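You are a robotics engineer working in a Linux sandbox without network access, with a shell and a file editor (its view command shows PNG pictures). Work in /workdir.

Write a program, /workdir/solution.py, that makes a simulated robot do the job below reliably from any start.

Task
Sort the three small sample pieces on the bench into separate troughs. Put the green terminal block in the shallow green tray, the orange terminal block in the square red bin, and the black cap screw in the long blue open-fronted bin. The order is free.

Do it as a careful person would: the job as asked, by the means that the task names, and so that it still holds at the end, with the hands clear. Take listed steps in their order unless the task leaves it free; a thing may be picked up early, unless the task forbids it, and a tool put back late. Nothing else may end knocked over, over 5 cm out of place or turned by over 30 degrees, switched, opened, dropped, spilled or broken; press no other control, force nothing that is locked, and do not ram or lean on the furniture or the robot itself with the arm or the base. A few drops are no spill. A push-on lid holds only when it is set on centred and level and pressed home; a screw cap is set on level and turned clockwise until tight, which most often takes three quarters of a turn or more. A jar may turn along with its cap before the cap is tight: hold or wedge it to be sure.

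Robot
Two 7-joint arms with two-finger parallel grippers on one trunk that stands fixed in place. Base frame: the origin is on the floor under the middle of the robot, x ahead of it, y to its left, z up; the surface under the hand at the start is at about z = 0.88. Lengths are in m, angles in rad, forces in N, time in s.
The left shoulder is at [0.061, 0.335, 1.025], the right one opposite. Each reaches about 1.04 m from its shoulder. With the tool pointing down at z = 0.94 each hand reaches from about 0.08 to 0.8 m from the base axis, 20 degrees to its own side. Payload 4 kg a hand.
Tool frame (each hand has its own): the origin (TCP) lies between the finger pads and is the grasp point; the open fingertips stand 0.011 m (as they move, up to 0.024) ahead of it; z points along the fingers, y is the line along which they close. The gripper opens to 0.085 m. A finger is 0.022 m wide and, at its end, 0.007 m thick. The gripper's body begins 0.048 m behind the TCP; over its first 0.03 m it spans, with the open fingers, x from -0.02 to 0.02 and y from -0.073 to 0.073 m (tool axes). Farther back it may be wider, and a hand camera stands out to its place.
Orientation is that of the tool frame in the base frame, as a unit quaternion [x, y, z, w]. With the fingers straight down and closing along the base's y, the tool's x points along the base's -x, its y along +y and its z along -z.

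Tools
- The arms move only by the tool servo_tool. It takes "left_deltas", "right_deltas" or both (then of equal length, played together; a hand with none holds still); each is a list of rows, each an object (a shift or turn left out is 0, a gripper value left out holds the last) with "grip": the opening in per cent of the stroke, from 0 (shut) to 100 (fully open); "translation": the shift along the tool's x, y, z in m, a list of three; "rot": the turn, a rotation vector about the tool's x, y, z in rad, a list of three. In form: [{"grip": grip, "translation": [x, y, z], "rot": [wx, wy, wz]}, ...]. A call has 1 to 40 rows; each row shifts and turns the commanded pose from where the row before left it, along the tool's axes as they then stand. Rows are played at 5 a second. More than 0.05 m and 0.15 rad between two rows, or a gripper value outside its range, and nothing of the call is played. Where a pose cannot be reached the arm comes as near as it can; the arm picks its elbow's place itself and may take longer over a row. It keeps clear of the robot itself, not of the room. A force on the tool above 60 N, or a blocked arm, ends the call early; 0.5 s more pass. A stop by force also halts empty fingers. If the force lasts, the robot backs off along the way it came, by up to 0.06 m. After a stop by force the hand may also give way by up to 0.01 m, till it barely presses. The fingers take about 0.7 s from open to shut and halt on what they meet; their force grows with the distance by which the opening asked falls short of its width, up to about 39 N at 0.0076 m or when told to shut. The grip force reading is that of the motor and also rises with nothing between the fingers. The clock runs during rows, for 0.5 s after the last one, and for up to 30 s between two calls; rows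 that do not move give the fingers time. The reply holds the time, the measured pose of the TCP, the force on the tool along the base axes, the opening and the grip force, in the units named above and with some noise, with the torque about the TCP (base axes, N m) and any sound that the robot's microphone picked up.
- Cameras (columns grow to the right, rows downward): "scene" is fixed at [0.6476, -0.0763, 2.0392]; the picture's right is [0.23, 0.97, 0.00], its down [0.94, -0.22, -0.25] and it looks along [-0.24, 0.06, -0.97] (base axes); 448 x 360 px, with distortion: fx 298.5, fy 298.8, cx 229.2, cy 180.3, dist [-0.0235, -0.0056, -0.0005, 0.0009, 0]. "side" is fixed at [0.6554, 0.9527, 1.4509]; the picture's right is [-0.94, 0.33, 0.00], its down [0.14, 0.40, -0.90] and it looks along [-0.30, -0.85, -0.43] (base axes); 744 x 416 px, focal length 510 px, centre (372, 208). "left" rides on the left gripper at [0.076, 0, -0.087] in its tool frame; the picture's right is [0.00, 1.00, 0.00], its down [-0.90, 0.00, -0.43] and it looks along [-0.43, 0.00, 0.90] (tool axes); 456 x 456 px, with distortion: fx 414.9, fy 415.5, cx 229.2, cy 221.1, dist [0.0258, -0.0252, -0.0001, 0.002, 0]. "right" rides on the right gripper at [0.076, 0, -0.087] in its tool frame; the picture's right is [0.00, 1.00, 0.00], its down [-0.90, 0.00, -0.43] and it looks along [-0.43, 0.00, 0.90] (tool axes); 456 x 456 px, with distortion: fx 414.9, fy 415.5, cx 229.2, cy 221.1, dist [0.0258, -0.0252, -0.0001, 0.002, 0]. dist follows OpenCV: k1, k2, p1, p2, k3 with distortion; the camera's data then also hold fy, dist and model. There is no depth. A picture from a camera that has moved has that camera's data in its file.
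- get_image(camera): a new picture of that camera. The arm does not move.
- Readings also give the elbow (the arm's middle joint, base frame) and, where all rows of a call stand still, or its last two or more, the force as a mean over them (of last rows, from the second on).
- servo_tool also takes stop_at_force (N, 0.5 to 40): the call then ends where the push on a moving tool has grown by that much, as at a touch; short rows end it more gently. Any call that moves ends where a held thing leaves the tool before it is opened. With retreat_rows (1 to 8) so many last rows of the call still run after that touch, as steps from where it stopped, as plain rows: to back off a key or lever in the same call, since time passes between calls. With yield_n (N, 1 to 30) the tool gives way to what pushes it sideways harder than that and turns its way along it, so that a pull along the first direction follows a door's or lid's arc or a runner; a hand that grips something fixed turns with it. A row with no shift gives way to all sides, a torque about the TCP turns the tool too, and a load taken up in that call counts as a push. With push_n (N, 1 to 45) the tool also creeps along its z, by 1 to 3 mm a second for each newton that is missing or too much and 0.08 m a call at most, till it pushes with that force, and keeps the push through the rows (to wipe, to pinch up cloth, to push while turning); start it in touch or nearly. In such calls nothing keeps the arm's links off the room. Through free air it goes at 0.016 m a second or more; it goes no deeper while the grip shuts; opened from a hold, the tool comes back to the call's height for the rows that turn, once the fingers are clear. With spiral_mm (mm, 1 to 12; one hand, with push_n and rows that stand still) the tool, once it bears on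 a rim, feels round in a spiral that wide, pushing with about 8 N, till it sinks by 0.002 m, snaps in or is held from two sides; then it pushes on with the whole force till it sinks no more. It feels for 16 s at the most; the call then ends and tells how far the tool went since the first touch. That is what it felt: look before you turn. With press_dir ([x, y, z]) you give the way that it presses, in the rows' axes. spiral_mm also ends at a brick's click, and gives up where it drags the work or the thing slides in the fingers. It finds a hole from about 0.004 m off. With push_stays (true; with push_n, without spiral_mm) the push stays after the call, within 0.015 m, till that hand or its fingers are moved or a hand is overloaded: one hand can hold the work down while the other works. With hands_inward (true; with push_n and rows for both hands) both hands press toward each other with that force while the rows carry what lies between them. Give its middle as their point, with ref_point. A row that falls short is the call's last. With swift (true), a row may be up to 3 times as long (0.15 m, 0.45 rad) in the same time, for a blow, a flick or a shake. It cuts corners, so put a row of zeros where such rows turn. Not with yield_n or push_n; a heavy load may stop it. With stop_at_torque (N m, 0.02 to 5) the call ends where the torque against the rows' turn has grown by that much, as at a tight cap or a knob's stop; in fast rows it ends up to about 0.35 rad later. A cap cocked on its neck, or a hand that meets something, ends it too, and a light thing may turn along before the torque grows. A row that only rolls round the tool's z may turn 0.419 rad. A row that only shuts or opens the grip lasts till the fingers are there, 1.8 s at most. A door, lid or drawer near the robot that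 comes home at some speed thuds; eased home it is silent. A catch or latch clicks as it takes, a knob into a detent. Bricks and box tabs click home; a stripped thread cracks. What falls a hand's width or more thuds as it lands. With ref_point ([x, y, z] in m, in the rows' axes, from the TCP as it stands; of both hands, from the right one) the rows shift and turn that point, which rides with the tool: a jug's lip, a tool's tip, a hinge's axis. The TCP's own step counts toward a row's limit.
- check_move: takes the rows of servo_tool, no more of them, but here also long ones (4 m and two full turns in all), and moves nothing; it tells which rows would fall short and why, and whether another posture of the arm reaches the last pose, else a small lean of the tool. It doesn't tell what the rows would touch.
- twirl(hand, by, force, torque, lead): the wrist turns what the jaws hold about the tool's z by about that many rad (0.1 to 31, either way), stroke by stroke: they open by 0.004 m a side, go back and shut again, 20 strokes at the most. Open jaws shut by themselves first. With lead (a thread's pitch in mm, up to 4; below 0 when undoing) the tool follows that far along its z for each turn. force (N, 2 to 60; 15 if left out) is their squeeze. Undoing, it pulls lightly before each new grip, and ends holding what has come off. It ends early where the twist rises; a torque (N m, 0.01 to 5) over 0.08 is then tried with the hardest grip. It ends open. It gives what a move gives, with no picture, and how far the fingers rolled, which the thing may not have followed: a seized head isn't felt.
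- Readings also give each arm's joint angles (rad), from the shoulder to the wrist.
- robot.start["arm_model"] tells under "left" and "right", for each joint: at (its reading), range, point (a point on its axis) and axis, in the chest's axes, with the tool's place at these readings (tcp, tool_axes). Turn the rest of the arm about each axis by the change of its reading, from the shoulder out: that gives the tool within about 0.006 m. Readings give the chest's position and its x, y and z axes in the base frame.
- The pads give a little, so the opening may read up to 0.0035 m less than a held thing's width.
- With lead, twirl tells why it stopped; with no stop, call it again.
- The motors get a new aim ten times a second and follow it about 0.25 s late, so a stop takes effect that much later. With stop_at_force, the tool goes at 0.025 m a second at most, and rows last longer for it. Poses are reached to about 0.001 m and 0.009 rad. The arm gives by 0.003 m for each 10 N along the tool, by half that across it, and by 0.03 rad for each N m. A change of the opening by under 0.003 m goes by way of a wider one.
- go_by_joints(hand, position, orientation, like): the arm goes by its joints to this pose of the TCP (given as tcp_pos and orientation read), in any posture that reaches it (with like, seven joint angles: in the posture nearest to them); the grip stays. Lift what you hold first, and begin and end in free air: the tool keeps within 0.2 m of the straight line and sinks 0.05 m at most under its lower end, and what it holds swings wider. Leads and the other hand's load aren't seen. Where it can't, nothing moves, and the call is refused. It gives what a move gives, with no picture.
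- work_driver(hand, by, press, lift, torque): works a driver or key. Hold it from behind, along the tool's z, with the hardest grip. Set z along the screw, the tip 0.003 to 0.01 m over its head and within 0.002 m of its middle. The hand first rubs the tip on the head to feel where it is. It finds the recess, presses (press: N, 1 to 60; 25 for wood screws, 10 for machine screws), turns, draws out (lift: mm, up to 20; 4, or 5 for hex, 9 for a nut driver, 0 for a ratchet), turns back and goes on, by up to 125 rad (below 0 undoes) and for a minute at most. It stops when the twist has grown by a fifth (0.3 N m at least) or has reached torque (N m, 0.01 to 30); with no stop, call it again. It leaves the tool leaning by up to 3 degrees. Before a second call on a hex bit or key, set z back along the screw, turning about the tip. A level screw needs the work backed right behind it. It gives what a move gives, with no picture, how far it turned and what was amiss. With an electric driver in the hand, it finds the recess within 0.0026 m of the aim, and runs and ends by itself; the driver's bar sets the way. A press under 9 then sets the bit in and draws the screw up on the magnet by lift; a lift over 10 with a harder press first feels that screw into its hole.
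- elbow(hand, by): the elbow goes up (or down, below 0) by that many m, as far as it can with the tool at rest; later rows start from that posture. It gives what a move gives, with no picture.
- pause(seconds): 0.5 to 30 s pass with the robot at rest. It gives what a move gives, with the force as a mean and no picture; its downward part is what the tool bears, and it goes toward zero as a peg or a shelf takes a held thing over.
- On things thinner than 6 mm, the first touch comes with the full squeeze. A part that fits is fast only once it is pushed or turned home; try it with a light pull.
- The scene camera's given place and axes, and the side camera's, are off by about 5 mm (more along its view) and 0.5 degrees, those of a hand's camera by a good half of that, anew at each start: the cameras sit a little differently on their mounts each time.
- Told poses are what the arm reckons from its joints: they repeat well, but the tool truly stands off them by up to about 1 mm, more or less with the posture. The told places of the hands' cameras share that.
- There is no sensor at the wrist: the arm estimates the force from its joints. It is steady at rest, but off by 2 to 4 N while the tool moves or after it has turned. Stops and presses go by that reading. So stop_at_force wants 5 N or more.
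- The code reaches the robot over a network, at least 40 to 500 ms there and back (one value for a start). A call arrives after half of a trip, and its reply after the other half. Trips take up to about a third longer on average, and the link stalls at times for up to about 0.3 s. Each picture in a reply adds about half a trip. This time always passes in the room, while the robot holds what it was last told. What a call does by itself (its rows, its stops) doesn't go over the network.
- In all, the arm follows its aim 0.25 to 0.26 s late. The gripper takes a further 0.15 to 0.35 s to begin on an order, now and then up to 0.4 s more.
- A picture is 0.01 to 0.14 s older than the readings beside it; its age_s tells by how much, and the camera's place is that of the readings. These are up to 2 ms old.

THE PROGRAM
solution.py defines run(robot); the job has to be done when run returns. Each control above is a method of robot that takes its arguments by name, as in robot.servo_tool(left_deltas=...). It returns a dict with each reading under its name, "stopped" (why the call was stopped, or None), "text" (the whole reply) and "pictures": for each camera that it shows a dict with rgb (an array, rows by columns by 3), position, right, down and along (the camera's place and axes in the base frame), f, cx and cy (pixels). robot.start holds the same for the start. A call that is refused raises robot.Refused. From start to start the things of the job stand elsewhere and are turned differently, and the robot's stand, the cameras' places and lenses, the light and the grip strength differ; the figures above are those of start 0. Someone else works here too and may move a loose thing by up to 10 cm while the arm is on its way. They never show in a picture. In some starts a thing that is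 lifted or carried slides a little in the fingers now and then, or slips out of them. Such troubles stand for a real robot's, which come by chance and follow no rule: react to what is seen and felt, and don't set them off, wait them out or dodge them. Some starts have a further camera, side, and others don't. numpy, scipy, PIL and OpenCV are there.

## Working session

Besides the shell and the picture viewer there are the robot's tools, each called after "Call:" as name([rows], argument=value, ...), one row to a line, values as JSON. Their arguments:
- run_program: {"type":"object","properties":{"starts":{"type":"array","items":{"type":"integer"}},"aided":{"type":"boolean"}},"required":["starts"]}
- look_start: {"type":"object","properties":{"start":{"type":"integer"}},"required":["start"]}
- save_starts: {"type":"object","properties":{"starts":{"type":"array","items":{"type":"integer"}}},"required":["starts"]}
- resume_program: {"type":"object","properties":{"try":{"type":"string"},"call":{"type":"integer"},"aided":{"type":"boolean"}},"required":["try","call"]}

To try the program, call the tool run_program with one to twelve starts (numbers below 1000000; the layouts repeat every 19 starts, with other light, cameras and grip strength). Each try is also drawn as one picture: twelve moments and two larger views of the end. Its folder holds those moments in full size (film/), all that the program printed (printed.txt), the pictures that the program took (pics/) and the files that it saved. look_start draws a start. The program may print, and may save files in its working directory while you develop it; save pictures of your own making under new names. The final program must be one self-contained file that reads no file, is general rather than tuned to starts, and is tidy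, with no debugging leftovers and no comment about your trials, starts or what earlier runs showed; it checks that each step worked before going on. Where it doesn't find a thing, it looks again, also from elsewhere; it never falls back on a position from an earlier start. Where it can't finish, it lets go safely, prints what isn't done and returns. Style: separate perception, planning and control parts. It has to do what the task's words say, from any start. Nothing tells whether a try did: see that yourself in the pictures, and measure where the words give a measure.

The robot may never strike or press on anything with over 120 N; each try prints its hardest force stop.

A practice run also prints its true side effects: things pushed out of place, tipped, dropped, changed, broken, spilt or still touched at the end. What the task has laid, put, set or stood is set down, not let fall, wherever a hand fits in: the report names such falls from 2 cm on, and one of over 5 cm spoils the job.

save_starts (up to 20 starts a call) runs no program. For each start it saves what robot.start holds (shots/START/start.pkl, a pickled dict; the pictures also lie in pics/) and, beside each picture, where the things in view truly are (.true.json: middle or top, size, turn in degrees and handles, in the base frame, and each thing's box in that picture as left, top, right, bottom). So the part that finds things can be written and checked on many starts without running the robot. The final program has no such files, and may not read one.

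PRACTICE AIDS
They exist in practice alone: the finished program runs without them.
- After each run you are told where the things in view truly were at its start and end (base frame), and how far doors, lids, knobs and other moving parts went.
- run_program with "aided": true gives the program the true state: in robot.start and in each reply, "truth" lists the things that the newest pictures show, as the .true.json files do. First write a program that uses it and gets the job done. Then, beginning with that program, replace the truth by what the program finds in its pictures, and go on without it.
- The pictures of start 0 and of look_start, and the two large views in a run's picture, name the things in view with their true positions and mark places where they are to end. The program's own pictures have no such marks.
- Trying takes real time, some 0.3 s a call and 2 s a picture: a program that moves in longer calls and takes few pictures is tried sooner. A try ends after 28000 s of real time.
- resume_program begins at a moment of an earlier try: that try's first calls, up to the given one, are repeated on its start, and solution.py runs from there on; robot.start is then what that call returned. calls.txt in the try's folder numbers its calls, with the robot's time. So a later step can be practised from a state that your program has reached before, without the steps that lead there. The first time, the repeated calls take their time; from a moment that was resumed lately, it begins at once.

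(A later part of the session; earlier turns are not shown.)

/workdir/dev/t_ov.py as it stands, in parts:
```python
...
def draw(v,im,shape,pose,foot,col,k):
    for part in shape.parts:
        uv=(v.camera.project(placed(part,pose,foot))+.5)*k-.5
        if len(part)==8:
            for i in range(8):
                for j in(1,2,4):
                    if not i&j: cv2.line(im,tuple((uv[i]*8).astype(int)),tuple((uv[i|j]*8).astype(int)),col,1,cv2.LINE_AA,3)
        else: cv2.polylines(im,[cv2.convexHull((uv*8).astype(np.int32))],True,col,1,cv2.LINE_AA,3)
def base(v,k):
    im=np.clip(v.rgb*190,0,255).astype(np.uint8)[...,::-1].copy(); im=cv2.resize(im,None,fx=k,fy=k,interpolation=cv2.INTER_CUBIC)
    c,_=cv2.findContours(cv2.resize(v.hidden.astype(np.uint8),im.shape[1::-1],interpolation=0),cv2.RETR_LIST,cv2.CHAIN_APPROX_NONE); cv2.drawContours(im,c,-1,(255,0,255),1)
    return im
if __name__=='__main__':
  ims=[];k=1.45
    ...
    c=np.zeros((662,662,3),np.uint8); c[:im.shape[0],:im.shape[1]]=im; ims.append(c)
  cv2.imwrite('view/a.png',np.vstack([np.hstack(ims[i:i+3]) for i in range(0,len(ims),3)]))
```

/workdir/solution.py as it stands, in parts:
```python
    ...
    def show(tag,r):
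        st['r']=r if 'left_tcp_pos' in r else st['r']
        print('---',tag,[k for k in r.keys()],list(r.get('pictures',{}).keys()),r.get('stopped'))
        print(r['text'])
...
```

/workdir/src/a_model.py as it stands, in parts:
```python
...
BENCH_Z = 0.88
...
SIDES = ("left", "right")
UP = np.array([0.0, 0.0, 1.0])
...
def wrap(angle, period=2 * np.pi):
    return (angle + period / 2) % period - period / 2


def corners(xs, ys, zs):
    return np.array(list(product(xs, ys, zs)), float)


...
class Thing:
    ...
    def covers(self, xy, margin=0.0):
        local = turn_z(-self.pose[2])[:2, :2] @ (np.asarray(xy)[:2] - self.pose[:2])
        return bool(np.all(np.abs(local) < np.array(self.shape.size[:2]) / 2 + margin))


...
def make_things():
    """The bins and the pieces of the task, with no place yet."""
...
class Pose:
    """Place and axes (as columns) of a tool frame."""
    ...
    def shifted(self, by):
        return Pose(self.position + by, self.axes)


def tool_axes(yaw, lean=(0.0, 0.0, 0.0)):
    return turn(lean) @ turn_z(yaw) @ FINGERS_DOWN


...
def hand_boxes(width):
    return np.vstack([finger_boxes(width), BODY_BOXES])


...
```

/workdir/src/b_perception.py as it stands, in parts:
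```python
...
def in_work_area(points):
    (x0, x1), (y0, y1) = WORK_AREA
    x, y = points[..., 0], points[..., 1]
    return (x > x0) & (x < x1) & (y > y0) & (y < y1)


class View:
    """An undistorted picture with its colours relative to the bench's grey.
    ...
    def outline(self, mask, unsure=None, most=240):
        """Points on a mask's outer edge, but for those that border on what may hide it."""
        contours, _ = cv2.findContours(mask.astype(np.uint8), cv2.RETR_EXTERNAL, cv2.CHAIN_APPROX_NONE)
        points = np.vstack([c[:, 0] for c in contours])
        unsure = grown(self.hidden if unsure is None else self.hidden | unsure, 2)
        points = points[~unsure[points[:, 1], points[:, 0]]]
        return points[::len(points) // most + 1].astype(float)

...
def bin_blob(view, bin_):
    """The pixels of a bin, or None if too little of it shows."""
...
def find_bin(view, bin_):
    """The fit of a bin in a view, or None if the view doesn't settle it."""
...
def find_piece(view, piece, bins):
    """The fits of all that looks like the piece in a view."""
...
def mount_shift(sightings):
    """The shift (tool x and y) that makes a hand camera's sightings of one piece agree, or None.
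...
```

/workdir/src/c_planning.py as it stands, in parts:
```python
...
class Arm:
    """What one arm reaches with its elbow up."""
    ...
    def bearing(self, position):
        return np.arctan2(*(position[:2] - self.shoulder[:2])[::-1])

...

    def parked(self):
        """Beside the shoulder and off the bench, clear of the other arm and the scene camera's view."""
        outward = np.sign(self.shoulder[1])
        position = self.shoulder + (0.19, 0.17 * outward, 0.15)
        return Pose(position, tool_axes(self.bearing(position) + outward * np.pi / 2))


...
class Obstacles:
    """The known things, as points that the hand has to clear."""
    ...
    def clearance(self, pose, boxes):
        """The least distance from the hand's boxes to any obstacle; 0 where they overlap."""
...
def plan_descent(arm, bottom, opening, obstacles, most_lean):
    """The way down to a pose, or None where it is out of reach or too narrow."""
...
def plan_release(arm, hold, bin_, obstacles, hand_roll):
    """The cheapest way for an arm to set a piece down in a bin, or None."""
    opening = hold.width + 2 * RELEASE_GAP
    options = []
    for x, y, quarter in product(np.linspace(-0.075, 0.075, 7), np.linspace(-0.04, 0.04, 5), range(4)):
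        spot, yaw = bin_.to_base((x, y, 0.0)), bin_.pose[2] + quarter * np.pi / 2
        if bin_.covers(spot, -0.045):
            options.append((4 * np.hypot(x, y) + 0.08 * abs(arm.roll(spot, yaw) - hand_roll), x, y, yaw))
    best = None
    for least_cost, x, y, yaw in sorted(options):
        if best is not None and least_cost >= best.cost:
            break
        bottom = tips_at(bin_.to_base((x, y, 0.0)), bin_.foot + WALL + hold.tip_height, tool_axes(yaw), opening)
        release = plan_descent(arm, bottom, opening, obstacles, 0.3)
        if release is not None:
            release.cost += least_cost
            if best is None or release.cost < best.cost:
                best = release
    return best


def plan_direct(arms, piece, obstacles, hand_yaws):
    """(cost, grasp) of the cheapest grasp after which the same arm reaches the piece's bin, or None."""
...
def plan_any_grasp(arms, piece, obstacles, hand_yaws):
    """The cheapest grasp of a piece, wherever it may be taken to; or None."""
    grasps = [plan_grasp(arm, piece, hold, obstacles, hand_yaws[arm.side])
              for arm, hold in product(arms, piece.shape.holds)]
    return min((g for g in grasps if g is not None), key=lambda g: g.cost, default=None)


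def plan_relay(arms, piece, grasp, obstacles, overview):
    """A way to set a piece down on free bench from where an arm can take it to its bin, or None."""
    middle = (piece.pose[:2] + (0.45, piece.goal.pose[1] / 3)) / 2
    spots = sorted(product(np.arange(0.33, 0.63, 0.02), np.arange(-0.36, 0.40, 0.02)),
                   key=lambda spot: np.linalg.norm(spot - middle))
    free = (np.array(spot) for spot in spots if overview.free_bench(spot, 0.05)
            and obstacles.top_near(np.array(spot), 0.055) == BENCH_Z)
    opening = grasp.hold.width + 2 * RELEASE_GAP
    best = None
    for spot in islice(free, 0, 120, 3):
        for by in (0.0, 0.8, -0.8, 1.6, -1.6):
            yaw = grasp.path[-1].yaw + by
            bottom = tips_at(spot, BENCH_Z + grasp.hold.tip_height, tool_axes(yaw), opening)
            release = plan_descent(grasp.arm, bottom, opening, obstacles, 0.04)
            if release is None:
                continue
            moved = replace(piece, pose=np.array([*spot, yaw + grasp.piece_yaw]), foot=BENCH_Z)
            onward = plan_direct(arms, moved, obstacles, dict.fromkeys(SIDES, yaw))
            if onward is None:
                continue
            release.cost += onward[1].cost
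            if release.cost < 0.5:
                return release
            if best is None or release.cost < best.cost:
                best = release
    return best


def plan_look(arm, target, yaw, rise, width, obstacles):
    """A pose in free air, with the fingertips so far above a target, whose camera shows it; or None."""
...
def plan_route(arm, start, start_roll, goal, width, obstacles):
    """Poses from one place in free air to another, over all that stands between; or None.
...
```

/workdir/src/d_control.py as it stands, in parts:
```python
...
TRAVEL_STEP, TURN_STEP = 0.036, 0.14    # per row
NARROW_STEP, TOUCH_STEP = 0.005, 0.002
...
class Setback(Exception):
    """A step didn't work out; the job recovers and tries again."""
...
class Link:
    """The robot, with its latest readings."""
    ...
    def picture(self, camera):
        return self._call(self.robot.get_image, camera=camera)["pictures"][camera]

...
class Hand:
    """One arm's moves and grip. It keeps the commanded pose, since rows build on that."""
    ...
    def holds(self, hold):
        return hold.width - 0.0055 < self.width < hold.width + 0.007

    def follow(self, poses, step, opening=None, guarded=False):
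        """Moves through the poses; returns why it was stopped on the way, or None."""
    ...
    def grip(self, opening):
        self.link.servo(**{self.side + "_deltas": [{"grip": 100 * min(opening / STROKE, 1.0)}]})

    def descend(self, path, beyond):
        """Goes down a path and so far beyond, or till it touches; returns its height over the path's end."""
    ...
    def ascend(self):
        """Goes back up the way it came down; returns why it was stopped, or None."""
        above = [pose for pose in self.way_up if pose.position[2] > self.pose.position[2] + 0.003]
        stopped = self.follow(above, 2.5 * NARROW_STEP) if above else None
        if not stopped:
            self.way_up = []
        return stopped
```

```bash
cd /workdir; cat >> src/b_perception.py <<'E'


class Bench:
    """What is known of the bins and pieces, kept up to date from views."""

    def __init__(self):
        self.bins, self.pieces = make_things()
        self.overview = None    # the latest scene view with the arms out of the way
        self.expected = {piece: np.array([0.45, 0.0]) for piece in self.pieces}
        self.ruled_out = {piece: [] for piece in self.pieces}

    def things_but(self, piece=None):
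        return [thing for thing in self.bins + self.pieces if thing is not piece]

    def update(self, view, held=None):
        """Takes in a view; returns the things that it shows."""
        seen = set()
        for thing in self.things_but(held):
            if thing.sorted:
                continue
            fit = find_bin(view, thing) if thing.goal is None else self.match(view, thing)
            if fit is not None:
                seen.add(thing)
                self._adopt(thing, fit, view.close)
        return seen

    def match(self, view, piece):
        """Of all that looks like a piece in a view, the fit nearest to where it is expected."""
        fits = find_piece(view, piece, self.bins)
        if not view.close:
            fits = [fit for fit in fits
                    if all(distance(fit.pose, place) > 0.03 for place in self.ruled_out[piece])]
        fit = min(fits, key=lambda fit: distance(fit.pose, self.expected[piece]), default=None)
        if fit is None or piece.pose is None:
            return fit
        return fit if distance(fit.pose, piece.pose) < (0.14 if view.close else 0.03) else None

    def _adopt(self, thing, fit, close):
        """A fit from afar replaces one from close by only where the thing has clearly moved."""
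        if thing.sharp and not close and not has_moved(thing, fit.pose, 0.03, 0.8 if thing.goal else 0.12):
            return
        thing.shape, thing.pose, thing.foot, thing.sharp = fit.shape, fit.pose, fit.foot, close
        if thing.goal is not None:
            self.expected[thing] = fit.pose[:2]

    def lose(self, piece, near=None):
        """Forgets a piece's place: it isn't where it was thought to be, or it has left the hand near there."""
        if near is not None:
            self.expected[piece] = near[:2]
        elif piece.pose is not None:
            self.ruled_out[piece].append(piece.pose[:2])
        piece.pose, piece.sharp, piece.sorted = None, False, False


def has_moved(thing, pose, shift, angle):
    return distance(thing.pose, pose) > shift or abs(wrap(thing.pose[2] - pose[2], thing.shape.period)) > angle
E
python3 - <<'E'
a=open('/workdir/src/a_model.py').read()
a=a.replace('''def corners(xs''','''def distance(a, b):
    """Between two places, seen from above."""
    return np.hypot(a[0] - b[0], a[1] - b[1])


def corners(xs''',1)
open('/workdir/src/a_model.py','w').write(a)
c=open('/workdir/src/c_planning.py').read()
c=c.replace('''        release = plan_descent(arm, bottom, opening, obstacles, 0.3)
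        if release is not None:''','''        release = plan_descent(arm, bottom, opening, obstacles, 0.3)
        if release is not None and (hold.width < 0.015 or release.clearance > 0.006):''')
c=c.replace('''def plan_relay(arms, piece, grasp, obstacles, overview):
    """A way to set a piece down on free bench from where an arm can take it to its bin, or None."""
''','''def plan_relay(arms, piece, grasp, obstacles, overview):
    """A way to set a piece down on free bench, if possible where an arm can take it on to its bin; or None."""
''').replace('''            if onward is None:
                continue
            release.cost += onward[1].cost
''','''            release.cost += 100 if onward is None else onward[1].cost
''')
open('/workdir/src/c_planning.py','w').write(c)
E
cat > src/e_job.py <<'E'


# =============================================================================
# Job
# =============================================================================

MOST_ROUNDS = 16
LOOK_WIDTH = 0.07           # opening of an empty hand that looks about
HIGH_LOOK, LOW_LOOK, BIN_LOOK = 0.17, 0.06, 0.065   # fingertips over what is looked at
SET_DOWN_SLACK = 0.015      # a touch this far over the floor still counts as the piece's


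class Job:
    """Sorts the pieces one by one, looking before and after each step."""

    def __init__(self, robot):
        self.link = Link(robot)
        self.arms = [Arm(side, robot.start) for side in SIDES]
        self.hands = {arm.side: Hand(self.link, arm) for arm in self.arms}
        self.bench = Bench()
        self.greys = dict.fromkeys((*SIDES, "scene"), np.float32([170, 170, 170]))
        self.mounts = {}        # measured shift of each hand's camera, in tool axes
        self.load = None        # (hand, piece, grasp) while a piece is held
        self.failures = dict.fromkeys(self.bench.pieces, 0)

    def run(self):
        for camera in ("scene", *SIDES):
            self.bench.update(self.view(camera, self.link.readings["pictures"][camera]))
        for _ in range(MOST_ROUNDS):
            piece = None
            try:
                self.recover()
                if self.bench.overview is None or all(p.sorted for p in self.bench.pieces):
                    self.survey()
                piece = self.next_piece()
                if piece is None:
                    break
                self.sort(piece)
            except Setback as setback:
                print(f"{piece.name if piece else 'survey'}: {setback}")
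                if piece is not None:
                    self.failures[piece] += 1
        self.finish()

    def finish(self):
        for step in (self.recover, self.park_both):
            try:
                step()
            except Setback as setback:
                print(setback)
        for piece in self.bench.pieces:
            print(f"{piece.name} is in the {piece.goal.name}" if piece.sorted
                  else f"NOT DONE: {piece.name} is not known to be in the {piece.goal.name}")

    # --- looking ---

    def view(self, camera, picture=None):
        shift = np.zeros(3)
        if camera in self.mounts:
            shift = self.hands[camera].pose.axes @ self.mounts[camera]
        view = View(camera, picture or self.link.picture(camera), self.link.readings, shift,
                    self.greys[camera], self.load[0].side if self.load else None)
        self.greys[camera] = view.grey
        return view

    def observe(self, camera):
        """Takes a picture; returns the things that it shows."""
        return self.bench.update(self.view(camera), self.load[1] if self.load else None)

    def look(self, hand, target, rise, yaw=None, opening=LOOK_WIDTH):
        """Looks down on a place with a hand's camera; returns the things seen."""
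        if yaw is None:
            yaw = hand.arm.bearing(target) + np.clip(hand.roll, 0.7, 2 * np.pi - 0.7)
        opening = None if self.load else opening
        pose = plan_look(hand.arm, target, yaw, rise, opening or hand.width, self.obstacles())
        if pose is None:
            return set()
        self.travel(hand, pose, opening)
        return self.observe(hand.side)

    def survey(self):
        """Looks over the whole bench with the arms out of the way."""
        self.park_both()
        view = self.bench.overview = self.view("scene")
        self.bench.update(view)
        for piece in self.bench.pieces:
            if piece.sorted and any(not piece.goal.covers(fit.pose, 0.01) and distance(fit.pose, piece.pose) < 0.25
                                    for fit in filter(None, [self.bench.match(view, replace(piece, pose=None))])):
                self.bench.lose(piece, piece.pose)

    def search(self, thing):
        """Looks for a thing whose place is unknown: from above, then with the hands all over the bench."""
        expected = self.bench.expected.get(thing, np.array([0.55, 0.0]))
        places = [np.array([x, y, BENCH_Z]) for x in (0.38, 0.58) for y in np.arange(-0.34, 0.52, 0.17)]
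        places += [bin_.middle for bin_ in self.bench.bins if bin_.pose is not None]
        for place in [None] + sorted(places, key=lambda place: distance(place, expected)):
            if place is None:
                self.survey()
            else:
                self.look(self.hand_for(place), place, BENCH_Z + 0.22 - place[2])
            if thing.pose is not None:
                return
        raise Setback(f"the {thing.name} is nowhere to be seen")

    def calibrate(self, hand, piece):
        """Measures the hand camera's mounting error by looking at a piece from all round."""
        self.mounts.pop(hand.side, None)
        target, sightings = piece.middle, []
        rolls = np.pi + np.array([-0.75, -0.25, 0.25, 0.75]) * np.pi
        for roll in rolls if hand.roll < np.pi else rolls[::-1]:
            if piece in self.look(hand, target, HIGH_LOOK, hand.arm.bearing(target) + roll):
                sightings.append((hand.pose.axes, piece.pose))
        if not sightings:
            self.bench.lose(piece)
            raise Setback("it isn't where it was seen")
        shift = mount_shift(sightings)
        if shift is not None:
            self.mounts[hand.side] = shift
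        elif self.failures[piece] < 2:
            raise Setback("the looks at it from all round don't agree")

    # --- moving ---

    def obstacles(self, but=None):
        return Obstacles(self.bench.things_but(self.load[1] if self.load else but))

    def hand_for(self, place):
        return self.hands["left" if place[1] > 0 else "right"]

    def travel(self, hand, goal, opening=None, alone=True):
        """Moves a hand through free air to a pose, with the other hand out of the way."""
        if alone:
            self.park(self.hands["right" if hand.side == "left" else "left"])
        route = plan_route(hand.arm, hand.commanded, hand.roll, goal, max(hand.width, opening or 0),
                           self.obstacles())
        if route is None:
            raise Setback(f"no way for the {hand.side} hand")
        stopped = hand.follow(route, TRAVEL_STEP, opening)
        self.check_load()
        if stopped:
            raise Setback(f"the {hand.side} hand was stopped: {stopped}")

    def park(self, hand):
        pose = hand.arm.parked(hand.roll)
        if np.linalg.norm(hand.pose.position - pose.position) > 0.03:
            self.travel(hand, pose, alone=False)

    def park_both(self):
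        for hand in self.hands.values():
            self.park(hand)

    def check_load(self):
        if self.load and not self.load[0].holds(self.load[2].hold):
            hand, piece, _ = self.load
            self.load = None
            self.bench.lose(piece, hand.pose.position)
            raise Setback("it left the fingers")

    def recover(self):
        """After a setback: brings the hands up into free air and sets down what is still held."""
        for hand in self.hands.values():
            if hand.ascend():
                raise Setback(f"the {hand.side} hand can't rise")
        self.check_load()
        if self.load:
            self.set_aside()

    # --- sorting one piece ---

    def next_piece(self):
        """The piece that is easiest to take now; taking it may make room for the others."""
        def effort(piece):
            known = piece.pose is not None and piece.goal.pose is not None
            plan = self.plan(piece) if known else None
            return self.failures[piece] + (20 if plan is None else plan[1].cost)
        return min((p for p in self.bench.pieces if not p.sorted), key=effort, default=None)

    def plan(self, piece):
        """(direct, grasp): how to take a piece, and whether that hand can go on to its bin; or None."""
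        obstacles = self.obstacles(piece)
        yaws = {side: hand.commanded.yaw for side, hand in self.hands.items()}
        direct = plan_direct(self.arms, piece, obstacles, yaws)
        if direct is not None:
            return True, direct[1]
        grasp = plan_any_grasp(self.arms, piece, obstacles, yaws)
        return None if grasp is None else (False, grasp)

    def sort(self, piece):
        for thing in (piece.goal, piece):
            if thing.pose is None:
                self.search(thing)
        plan = self.line_up(piece)
        if plan is None:
            piece.sorted = True
            return
        direct, grasp = plan
        self.pick(piece, grasp)
        if direct:
            self.put_in_bin()
        else:
            self.set_aside()
        self.confirm(self.hands[grasp.arm.side], piece, direct)

    def line_up(self, piece):
        """Brings a hand over the piece till a close look and the plan agree; None if it lies in its bin."""
        for _ in range(6):
            plan = self.plan(piece)
            hand = self.hands[plan[1].arm.side] if plan else self.hand_for(piece.pose)
            if hand.side not in self.mounts and not piece.goal.covers(piece.pose):
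                self.calibrate(hand, piece)
                plan = self.plan(piece)
                if plan and plan[1].arm is not hand.arm:
                    continue
            before = piece.pose
            if plan is None or not piece.sharp:
                seen = self.look(hand, piece.middle, HIGH_LOOK)
            else:
                seen = self.look(hand, piece.middle, LOW_LOOK, plan[1].path[-1].yaw, plan[1].opening + 0.012)
            if piece not in seen:
                self.find_again(hand, piece)
            elif piece.goal.covers(piece.pose):
                return None
            elif distance(before, piece.pose) < 0.012:
                low = hand.pose.position[2] < BENCH_Z + HIGH_LOOK + 0.02
                self.observe("scene")
                plan = self.plan(piece)
                if plan is None:
                    raise Setback("no hand fits round it")
                if low and plan[1].arm is hand.arm:
                    return plan
        raise Setback("it can't be lined up with a hand")

    def find_again(self, hand, piece):
        """Looks from higher up and from another side for a piece that a look didn't show."""
        target = piece.middle
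        for roll in sorted((np.pi / 2, 3 * np.pi / 2), key=lambda roll: abs(roll - hand.roll)):
            if piece in self.look(hand, target, HIGH_LOOK, hand.arm.bearing(target) + roll):
                return
        self.bench.lose(piece)
        raise Setback("it isn't where it was seen")

    def pick(self, piece, grasp):
        hand = self.hands[grasp.arm.side]
        self.go_over(hand, grasp.path[0], grasp.opening)
        thin = grasp.hold.tip_height < 0.003
        height = hand.descend(grasp.path, 0.004 if thin else 0.0)
        if height > 0.004:
            raise Setback("the fingers met something on the way down")
        if thin:
            hand.follow([hand.commanded.shifted(0.001 * UP)], TOUCH_STEP)
        hand.grip(0.0)
        if not hand.holds(grasp.hold):
            width = hand.width
            hand.grip(grasp.opening)
            raise Setback(f"the fingers shut to {width:.3f} m, which isn't its width")
        self.load = hand, piece, grasp
        stopped = hand.ascend()
        self.check_load()
        if stopped:
            raise Setback(f"the lift was stopped: {stopped}")

    def go_over(self, hand, pose, opening=None):
        """Brings a hand to the top of a descent: straight if it is already above it."""
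        if (distance(hand.commanded.position, pose.position) < 0.02
                and abs(wrap(hand.commanded.yaw - pose.yaw)) < 0.3):
            stopped = hand.follow([pose], TRAVEL_STEP / 2, opening)
            self.check_load()
            if stopped:
                raise Setback(f"the {hand.side} hand was stopped: {stopped}")
        else:
            self.travel(hand, pose, opening)
        if opening is not None and abs(hand.width - opening) > 0.003:
            hand.grip(opening)

    def put_in_bin(self):
        """Carries the held piece over its bin, makes sure of the bin's place there and sets it down."""
        hand, piece, grasp = self.load
        bin_, rise, sure = piece.goal, BIN_LOOK, False
        for _ in range(7):
            release = plan_release(hand.arm, grasp.hold, bin_, self.obstacles(), hand.roll)
            if release is None:
                raise Setback(f"the hand doesn't fit into the {bin_.name} from here")
            before, bottom = bin_.pose, release.path[-1]
            if sure:
                self.go_over(hand, release.path[0])
                self.observe(hand.side)
                if not has_moved(bin_, before, max(0.004, release.clearance / 2), 0.1) and self.set_down(release):
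                    return
                sure = False
                continue
            seen = self.look(hand, np.array([*bottom.position[:2], bin_.top]), rise, bottom.yaw)
            if bin_ not in seen:
                self.observe("scene")
                rise += 0.04
            sure = bin_ in seen and not has_moved(bin_, before, 0.025, 0.15)
        raise Setback(f"it couldn't be set down in the {bin_.name}")

    def set_aside(self):
        """Sets the held piece down on free bench, for the other hand or a better hold."""
        hand, piece, grasp = self.load
        for _ in range(3):
            release = plan_relay(self.arms, piece, grasp, self.obstacles(), self.bench.overview)
            if release is None:
                break
            bottom = release.path[-1]
            self.look(hand, np.array([*bottom.position[:2], BENCH_Z]), LOW_LOOK + 0.03, bottom.yaw)
            if self.obstacles().clearance(bottom, hand_boxes(release.opening)) > release.clearance - 0.005:
                self.go_over(hand, release.path[0])
                if self.set_down(release):
                    return
        raise Setback("no free place to set it down")

    def set_down(self, release):
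        """Lowers the held piece till it touches and lets go; False if the hand met something before."""
        hand, piece, grasp = self.load
        height = hand.descend(release.path, 0.008)
        self.check_load()
        landed = height < SET_DOWN_SLACK
        if landed:
            hand.grip(release.opening)
            self.load = None
            piece.pose = np.array([*hand.pose.position[:2], hand.pose.yaw + grasp.piece_yaw])
            self.bench.expected[piece] = piece.pose[:2]
        if hand.ascend():
            raise Setback(f"the {hand.side} hand can't rise")
        return landed

    def confirm(self, hand, piece, in_bin):
        """Checks by a look that the piece lies where it was set down."""
        if piece not in self.look(hand, piece.middle, 2 * LOW_LOOK):
            self.find_again(hand, piece)
        piece.sorted = piece.goal.covers(piece.pose)
        if in_bin and not piece.sorted:
            raise Setback(f"it lies outside the {piece.goal.name}")


def run(robot):
    Job(robot).run()
E
python3 - <<'E'
c=open('/workdir/src/c_planning.py').read()
c=c.replace('''    def parked(self):
        """Beside the shoulder and off the bench, clear of the other arm and the scene camera's view."""
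        outward = np.sign(self.shoulder[1])
        position = self.shoulder + (0.19, 0.17 * outward, 0.15)
        return Pose(position, tool_axes(self.bearing(position) + outward * np.pi / 2))''','''    def parked(self, roll):
        """Beside the shoulder and off the bench, clear of the other arm and the scene camera's view."""
        position = self.shoulder + (0.19, 0.17 * np.sign(self.shoulder[1]), 0.15)
        return Pose(position, tool_axes(self.bearing(position) + np.clip(roll, 0.8, 2 * np.pi - 0.8)))''')
open('/workdir/src/c_planning.py','w').write(c)
j=open('/workdir/src/e_job.py').read()
i=j.index("        for piece in self.bench.pieces:\n            if piece.sorted and any"); k=j.index("    def search")
j=j[:i]+"        self.bench.doubt_sorted(view)\n\n"+j[k:]
open('/workdir/src/e_job.py','w').write(j)
b=open('/workdir/src/b_perception.py').read()
b=b.replace('''    def match(self, view, piece):
        """Of all that looks like a piece in a view, the fit nearest to where it is expected."""
        fits = find_piece(view, piece, self.bins)
        if not view.close:
            fits = [fit for fit in fits
                    if all(distance(fit.pose, place) > 0.03 for place in self.ruled_out[piece])]
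        fit = min(fits, key=lambda fit: distance(fit.pose, self.expected[piece]), default=None)
        if fit is None or piece.pose is None:
            return fit
        return fit if distance(fit.pose, piece.pose) < (0.14 if view.close else 0.03) else None
''','''    def doubt_sorted(self, view):
        """Takes back that a piece is sorted if the view shows it beside its bin and not in it."""
        for piece in self.pieces:
            fit = self._likeliest(view, piece) if piece.sorted else None
            if fit is not None and not piece.goal.covers(fit.pose, 0.01) and distance(fit.pose, piece.pose) < 0.16:
                self.lose(piece, piece.pose)

    def _likeliest(self, view, piece):
        """Of all that looks like a piece in a view, the fit nearest to where it is expected."""
        fits = [fit for fit in find_piece(view, piece, self.bins)
                if view.close or all(distance(fit.pose, place) > 0.03 for place in self.ruled_out[piece])]
        return min(fits, key=lambda fit: distance(fit.pose, self.expected[piece]), default=None)

    def _match(self, view, piece):
        fit = self._likeliest(view, piece)
        if fit is None or piece.pose is None:
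            return fit
        return fit if distance(fit.pose, piece.pose) < (0.14 if view.close else 0.03) else None
''').replace("self.match(view, thing)","self._match(view, thing)")
open('/workdir/src/b_perception.py','w').write(b)
E
cat > src/z_debug.py <<'E'


# ---- development only ----
import pickle as _pk, time as _time
_D = {"truth": {}, "views": [], "n": 0}
_NAMES = {'green pass tray': 'green tray', 'red reject bin': 'red bin', 'screw bin': 'blue bin', 'cap screw': 'black cap screw'}
def _note_truth(r):
    _D["n"] += 1
    _D["raw"] = r.get("truth")
def _true_for(thing):
    c = [t for t in (_D.get("raw") or []) if _NAMES.get(t["name"], "block") == (thing.name if "block" not in thing.name else "block")]
    if not c or thing.pose is None: return None
    t = min(c, key=lambda t: distance(t["centre"], thing.pose))
    return np.array([*t["centre"][:2], np.radians(t["yaw"] + (90 if thing.name == "blue bin" else 0))])
_call0 = Link._call
def _call(self, control, **a):
    r = _call0(self, control, **a); _note_truth(r)
    if "camera" not in a:
        side = "left" if "left_deltas" in a else "right"
        if r["stopped"] or "sound" in r["text"] or "heard" in r["text"]:
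            print("     #%d t=%.1f" % (_D["n"], r["clock"]), side, "stop:", str(r["stopped"])[:110], r[side + "_tcp_pos"], r[side + "_wrist_force"], "w", r[side + "_width"], [l for l in r["text"].split("\n") if "sound" in l or "heard" in l])
    return r
Link._call = _call
_view0 = View.__init__
def _view(self, name, picture, readings, *a):
    _view0(self, name, picture, readings, *a)
    self._rec = dict(name=name, picture=picture, readings={k: v for k, v in readings.items() if k not in ("pictures", "text", "truth")}, args=a, truth=_D.get("raw"), n=_D["n"])
View.__init__ = _view
_up0 = Bench.update
def _up(self, view, held=None):
    view._rec["before"] = {t.name: None if t.pose is None else t.pose.copy() for t in self.things_but()}
    seen = _up0(self, view, held); out = []
    view._rec["after"] = {t.name: t.pose.copy() for t in seen}
    _D["views"].append(view._rec)
    for t in self.things_but():
        if t in seen:
            T = _true_for(t); tag = t.name[:2] + ("B" if t.goal is None else "")
            out.append(tag + ("(%.3f %.3f %.0f)" % (*t.pose[:2], np.degrees(t.pose[2])) if T is None else "[%.1f %.1f %.1f]" % (*(1000 * (t.pose - T)[:2]), np.degrees(wrap(t.pose[2] - T[2], t.shape.period)))))
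    print("   v%d #%d %s" % (len(_D["views"]) - 1, _D["n"], view.name), " ".join(out))
    return seen
Bench.update = _up
def _wrap(cls, name, f):
    o = getattr(cls, name)
    def g(self, *a, **k):
        r = o(self, *a, **k); f(self, r, *a, **k); return r
    setattr(cls, name, g)
_wrap(Job, "calibrate", lambda s, r, h, p: print(" calibrated", h.side, np.round(1000 * s.mounts.get(h.side, np.full(3, np.nan)), 1)))
_wrap(Hand, "descend", lambda s, r, p, b: print(" descend #%d %s to %s lean %.2f: height %.1f mm; lateral %s" % (_D["n"], s.side, p[-1].position.round(3), np.linalg.norm(p[-1].lean), 1000 * r, (1000 * (s.pose.position - p[-1].position))[:2].round(1)), s.link.readings[s.side + "_wrist_force"], np.round(s.link.readings[s.side + "_joint angles"], 1)))
_wrap(Hand, "grip", lambda s, r, o: print(" grip #%d %.3f -> %.4f" % (_D["n"], o, s.width)))
_wrap(Job, "line_up", lambda s, r, p: print("LINED UP", p.name, r and (r[0], r[1].arm.side, r[1].hold.width, round(r[1].opening, 3), round(float(r[1].clearance), 4), round(float(r[1].cost), 2))))
_run0 = run
def run(robot):
    _D["raw"] = robot.start.get("truth"); t0 = _time.process_time()
    try:
        _run0(robot)
    finally:
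        _pk.dump(_D["views"], open("views.pkl", "wb")); print("cpu %.0f s" % (_time.process_time() - t0))
E
cat > dev/build.sh <<'E'
cd /workdir
cat src/a_model.py src/b_perception.py src/c_planning.py src/d_control.py src/e_job.py > dev/clean.py
if [ "$1" = final ]; then cp dev/clean.py solution.py; else cat dev/clean.py src/z_debug.py > solution.py; fi
python3 -c "import solution" && wc -l solution.py
E
sh dev/build.sh
```

```text
1377 solution.py
```

Call:
run_program(starts=[4], aided=true)

```text
start 4: the program ran to its end; ended at 135 s after 82 calls; force stops 0; side effects: none; picture: runs/005_start4/film.png
truly, at the start (base frame, m): terminal block middle [0.415, -0.012, 0.893], turned -177.0 degrees; green pass tray middle [0.597, -0.053, 0.902], turned -3.0 degrees; terminal block middle [0.367, -0.144, 0.893], turned 69.0 degrees; red reject bin middle [0.598, -0.316, 0.92], turned 70.0 degrees; cap screw middle [0.37, 0.217, 0.886], turned 88.0 degrees; screw bin middle [0.67, 0.259, 0.942], turned 3.0 degrees
truly, at the end (base frame, m): terminal block middle [0.598, -0.053, 0.897], turned 177.0 degrees; green pass tray middle [0.597, -0.053, 0.902], turned -3.0 degrees; terminal block middle [0.598, -0.319, 0.897], turned 71.0 degrees; red reject bin middle [0.598, -0.316, 0.92], turned 70.0 degrees; cap screw middle [0.675, 0.24, 0.89], turned 91.0 degrees; screw bin middle [0.67, 0.259, 0.942], turned 3.0 degrees
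truly, parts that move: top drawer slides from 0 (shut) to 420 (open) mm: 0 at the start, 0 to 0 on the way, 0 at the end; shuttle button slides from 0 (shut) to 4 (open) mm: -0 at the start, -0 to -0 on the way, -0 at the end; home button slides from 0 (shut) to 4 (open) mm: -0 at the start, -0 to -0 on the way, -0 at the end; zero button slides from 0 (shut) to 4 (open) mm: -0 at the start, -0 to -0 on the way, -0 at the end; test fixture clamp turns from 90 (shut) to 0 (open) degrees: 0 at the start, 0 to 0 on the way, 0 at the end; emergency stop slides from 0 (shut) to 9 (open) mm: 0 at the start, 0 to 0 on the way, 0 at the end; test fixture tilting table turns from 0 (shut) to 65 (open) degrees: 0 at the start, 0 to 0 on the way, 0 at the end; parts scale tare button slides from 0 (shut) to 2 (open) mm: -0 at the start, -0 to -0 on the way, -0 at the end
367, 0.9085] [1.1, 1.6, -1.5] w 0.0081 []
 descend #26 left to [0.674 0.236 0.909] lean 0.00: height -0.4 mm; lateral [0.6 0.6] [1.1, 1.6, -1.5] [ 0.3  0.9  0.2  1.  -0.2  1.3 -1.7]
 grip #27 0.016 -> 0.0165
   v12 #30 left grB[0.6 -3.8 0.5]
   v13 #32 left grB[2.4 -4.2 0.7]
   v14 #34 left blB[0.7 1.6 0.3] bl[0.9 1.2 0.7]
   v15 #37 right grB[-2.3 2.2 0.4] reB[-2.8 1.7 0.5] gr[-4.9 3.0 -0.2] or[-6.0 1.4 2.9]
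   v16 #39 right grB[2.6 8.0 1.7] or[0.5 4.6 -0.2]
   v17 #41 right gr[4.1 -0.4 -2.0]
   v18 #43 right grB[0.8 -2.9 -0.1] gr[-2.2 -4.9 -6.3] or[-1.9 -4.5 0.2]
 calibrated right [-4.9 -0.1  0. ]
   v19 #45 right gr[-0.5 1.7 -4.8] or[-0.8 1.0 1.3]
   v20 #46 scene grB[0.8 -2.9 -0.1] reB[-2.8 1.7 0.5] blB[0.7 1.6 0.3] gr[-0.5 1.7 -4.8]
LINED UP orange terminal block (True, 'right', 0.027, 0.047, 0.0381, 0.12)
 descend #49 right to [ 0.366 -0.143  0.906] lean 0.00: height 0.5 mm; lateral [ 1.4 -0.1] [-0.7, -1.8, -0.8] [ 0.8  0.3  0.3  2.  -0.1  0.8 -2.3]
 grip #50 0.000 -> 0.0272
   v21 #53 right reB[-1.2 -1.2 0.4]
   v22 #55 right 
     #57 t=96.8 right stop: stopped in row 10 (right hand): the force on the tool changed by as much as was asked; the commanded pose now  [0.5978, -0.3176, 0.9109] [-0.3, -1.1, 0.1] w 0.0272 []
 descend #57 right to [ 0.597 -0.317  0.911] lean 0.00: height 0.2 mm; lateral [ 1.  -0.4] [-0.3, -1.1, 0.1] [ 0.2  0.7  0.4  1.4 -0.3  1.1 -1.7]
 grip #58 0.035 -> 0.0347
   v23 #61 right reB[-1.3 0.5 -0.7] or[-1.2 0.9 0.7]
   v24 #64 left grB[0.5 -2.9 0.4] gr[-0.3 -2.1 0.7]
   v25 #65 scene grB[0.5 -2.9 0.4] reB[-1.3 0.5 -0.7] blB[0.7 1.6 0.3]
LINED UP green terminal block (True, 'left', 0.027, 0.047, 0.0298, 0.14)
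 descend #68 left to [ 0.415 -0.014  0.906] lean 0.00: height 0.2 mm; lateral [-2.3 -0.2] [-0.2, -0.1, 1.4] [ 0.5  0.6 -0.5  1.5  0.3  1.1 -1.1]
 grip #69 0.000 -> 0.0269
   v26 #72 left grB[0.6 -0.2 0.6]
   v27 #74 left 
     #76 t=125.8 left stop: stopped in row 9 (left hand): the force on the tool changed by as much as was asked; the commanded pose now li [0.595, -0.0536, 0.9102] [-0.5, 1.8, 0.7] w 0.0269 []
 descend #76 left to [ 0.598 -0.053  0.911] lean 0.00: height -0.5 mm; lateral [-2.6 -0.4] [-0.5, 1.8, 0.7] [ 0.5  1.  -0.5  0.7  0.4  1.5 -0.7]
 grip #77 0.035 -> 0.0347
   v28 #80 left grB[3.4 -2.1 0.5] gr[-0.9 -1.0 0.2]
   v29 #82 scene grB[3.4 -2.1 0.5] reB[-1.3 0.5 -0.7] blB[0.7 1.6 0.3]
green terminal block is in the green tray
orange terminal block is in the red bin
black cap screw is in the blue bin
cpu 8 s
```

```bash
cd /workdir; ls runs/005_start4; head -24 runs/005_start4/printed.txt | cut -c1-220; wc -l dev/clean.py
```

```text
calls.txt
film
film.png
pics
printed.txt
solution.py
views.pkl
   v0 #0 scene grB[-3.7 -7.1 0.1] reB[-4.9 -5.8 -0.3] blB[-2.1 -9.1 -0.1] gr[-2.7 -6.1 -2.2] or[-3.3 -5.6 -4.8] bl[-0.6 -6.2 1.0]
   v1 #0 left grB[8.7 -1.3 0.4] blB[8.6 4.0 0.9] gr[6.4 0.1 0.2] bl[4.1 -0.5 0.6]
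   v2 #0 right grB[-4.1 2.0 0.4] reB[-5.2 0.2 0.4] gr[-6.7 0.2 7.2] or[-7.3 0.2 0.8]
   v3 #3 scene grB[-4.1 2.0 0.4] reB[-5.2 0.2 0.4] blB[8.6 4.0 0.9] gr[-6.7 0.2 7.2] or[-7.3 0.2 0.8] bl[4.1 -0.5 0.6]
   v4 #5 left blB[8.2 -0.1 0.5] bl[2.7 2.0 0.1]
   v5 #7 left bl[-1.1 1.3 -0.5]
   v6 #9 left bl[-0.5 -2.6 -0.2]
   v7 #11 left grB[8.8 -3.6 1.5] gr[5.3 -3.9 3.0] bl[2.5 -2.6 0.4]
 calibrated left [ 2.5 -1.1  0. ]
   v8 #13 left bl[1.8 0.7 -0.1]
   v9 #14 scene grB[8.8 -3.6 1.5] reB[-5.2 0.2 0.4] blB[8.2 -0.1 0.5] gr[5.3 -3.9 3.0] or[-7.3 0.2 0.8]
LINED UP black cap screw (True, 'left', 0.008, 0.028, inf, 0.0)
 descend #17 left to [0.372 0.213 0.905] lean 0.00: height -1.7 mm; lateral [0.  0.6] [-2.5, -1.0, 3.9] [ 0.5  0.3  0.2  2.1 -0.1  0.8 -1.8]
 grip #19 0.000 -> 0.0081
   v10 #22 left grB[8.8 -3.9 0.7] blB[3.0 2.0 0.1]
   v11 #24 left 
     #26 t=45.3 left stop: stopped in row 10 (left hand): the force on the tool changed by as much as was asked; the commanded pose now l [0.6749, 0.2367, 0.9085] [1.1, 1.6, -1.5] w 0.0081 []
 descend #26 left to [0.674 0.236 0.909] lean 0.00: height -0.4 mm; lateral [0.6 0.6] [1.1, 1.6, -1.5] [ 0.3  0.9  0.2  1.  -0.2  1.3 -1.7]
 grip #27 0.016 -> 0.0165
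   v12 #30 left grB[0.6 -3.8 0.5]
   v13 #32 left grB[2.4 -4.2 0.7]
   v14 #34 left blB[0.7 1.6 0.3] bl[0.9 1.2 0.7]
   v15 #37 right grB[-2.3 2.2 0.4] reB[-2.8 1.7 0.5] gr[-4.9 3.0 -0.2] or[-6.0 1.4 2.9]
   v16 #39 right grB[2.6 8.0 1.7] or[0.5 4.6 -0.2]
1320 dev/clean.py
```

View /workdir/runs/005_start4/film.png

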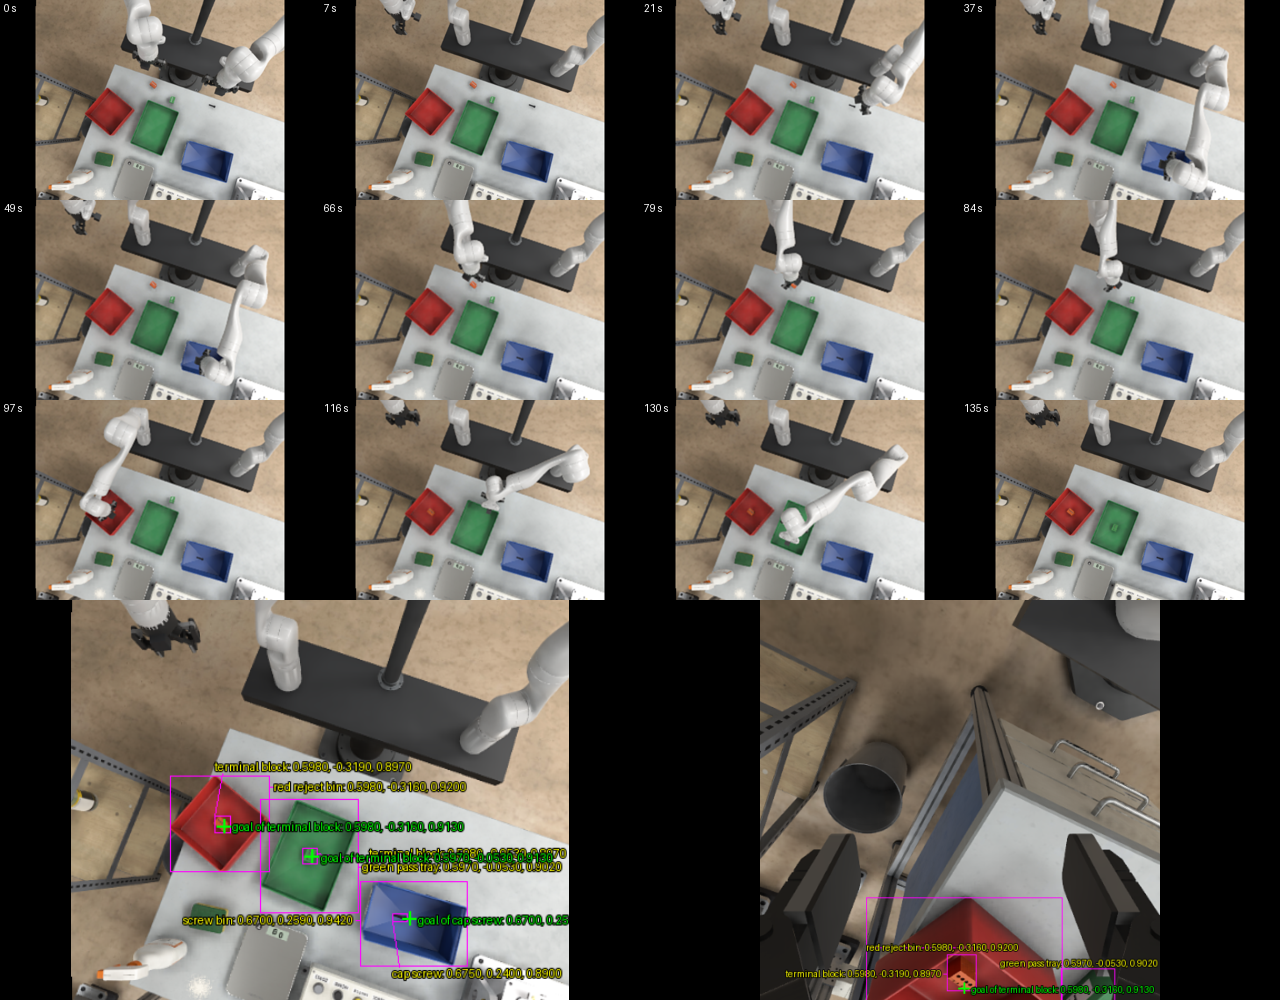

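```bash
cd /workdir; wc -l src/*; cat > dev/rv.py <<'E'
# re-run perception on logged views: rv.py run:view ...
import sys,pickle,glob; sys.path.insert(0,'dev')
from t_ov import *
def load(run):
    return pickle.load(open(glob.glob(f'runs/{int(run):03d}_*')[0]+'/views.pkl','rb'))
def rebuild(r):
    v=View(r['name'],r['picture'],r['readings'],*r['args']); bins,pieces=make_things()
    for t in bins+pieces: t.pose=r['before'].get(t.name)
    return v,bins,pieces
if __name__=='__main__':
  ims=[];k=1.0 if len(sys.argv)>7 else 1.3; S=int(456*k)+1
  for a in sys.argv[1:]:
    run,i=a.split(':'); r=load(run)[int(i)]; v,bins,pieces=rebuild(r); im=base(v,k)
    for b in bins:
        f=find_bin(v,b); m=bin_blob(v,b)
        if m is not None:
            for p in v.outline(m,~in_work_area(v.ground)): cv2.circle(im,tuple(((p+.5)*k).astype(int)),1,(0,0,0),-1)
        if f: draw(v,im,f.shape,f.pose,f.foot,(0,255,255),k); b.pose=f.pose
    for p in pieces:
        for f in find_piece(v,p,bins): draw(v,im,f.shape,f.pose,f.foot,(255,255,0),k)
    cv2.putText(im,a,(3,16),0,.55,(255,255,255),2)
    c=np.zeros((S,S,3),np.uint8); c[:im.shape[0],:im.shape[1]]=im; ims.append(c)
  n=4 if len(ims)>6 else min(3,len(ims))
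  while len(ims)%n: ims.append(np.zeros((S,S,3),np.uint8))
  cv2.imwrite('view/a.png',np.vstack([np.hstack(ims[i:i+n]) for i in range(0,len(ims),n)]))
E
python3 dev/rv.py 5:10 5:11 5:12 5:14 5:21 5:22 5:26 5:28
```

```text
  218 src/a_model.py
  374 src/b_perception.py
  273 src/c_planning.py
  120 src/d_control.py
  335 src/e_job.py
   57 src/z_debug.py
 1377 total
```

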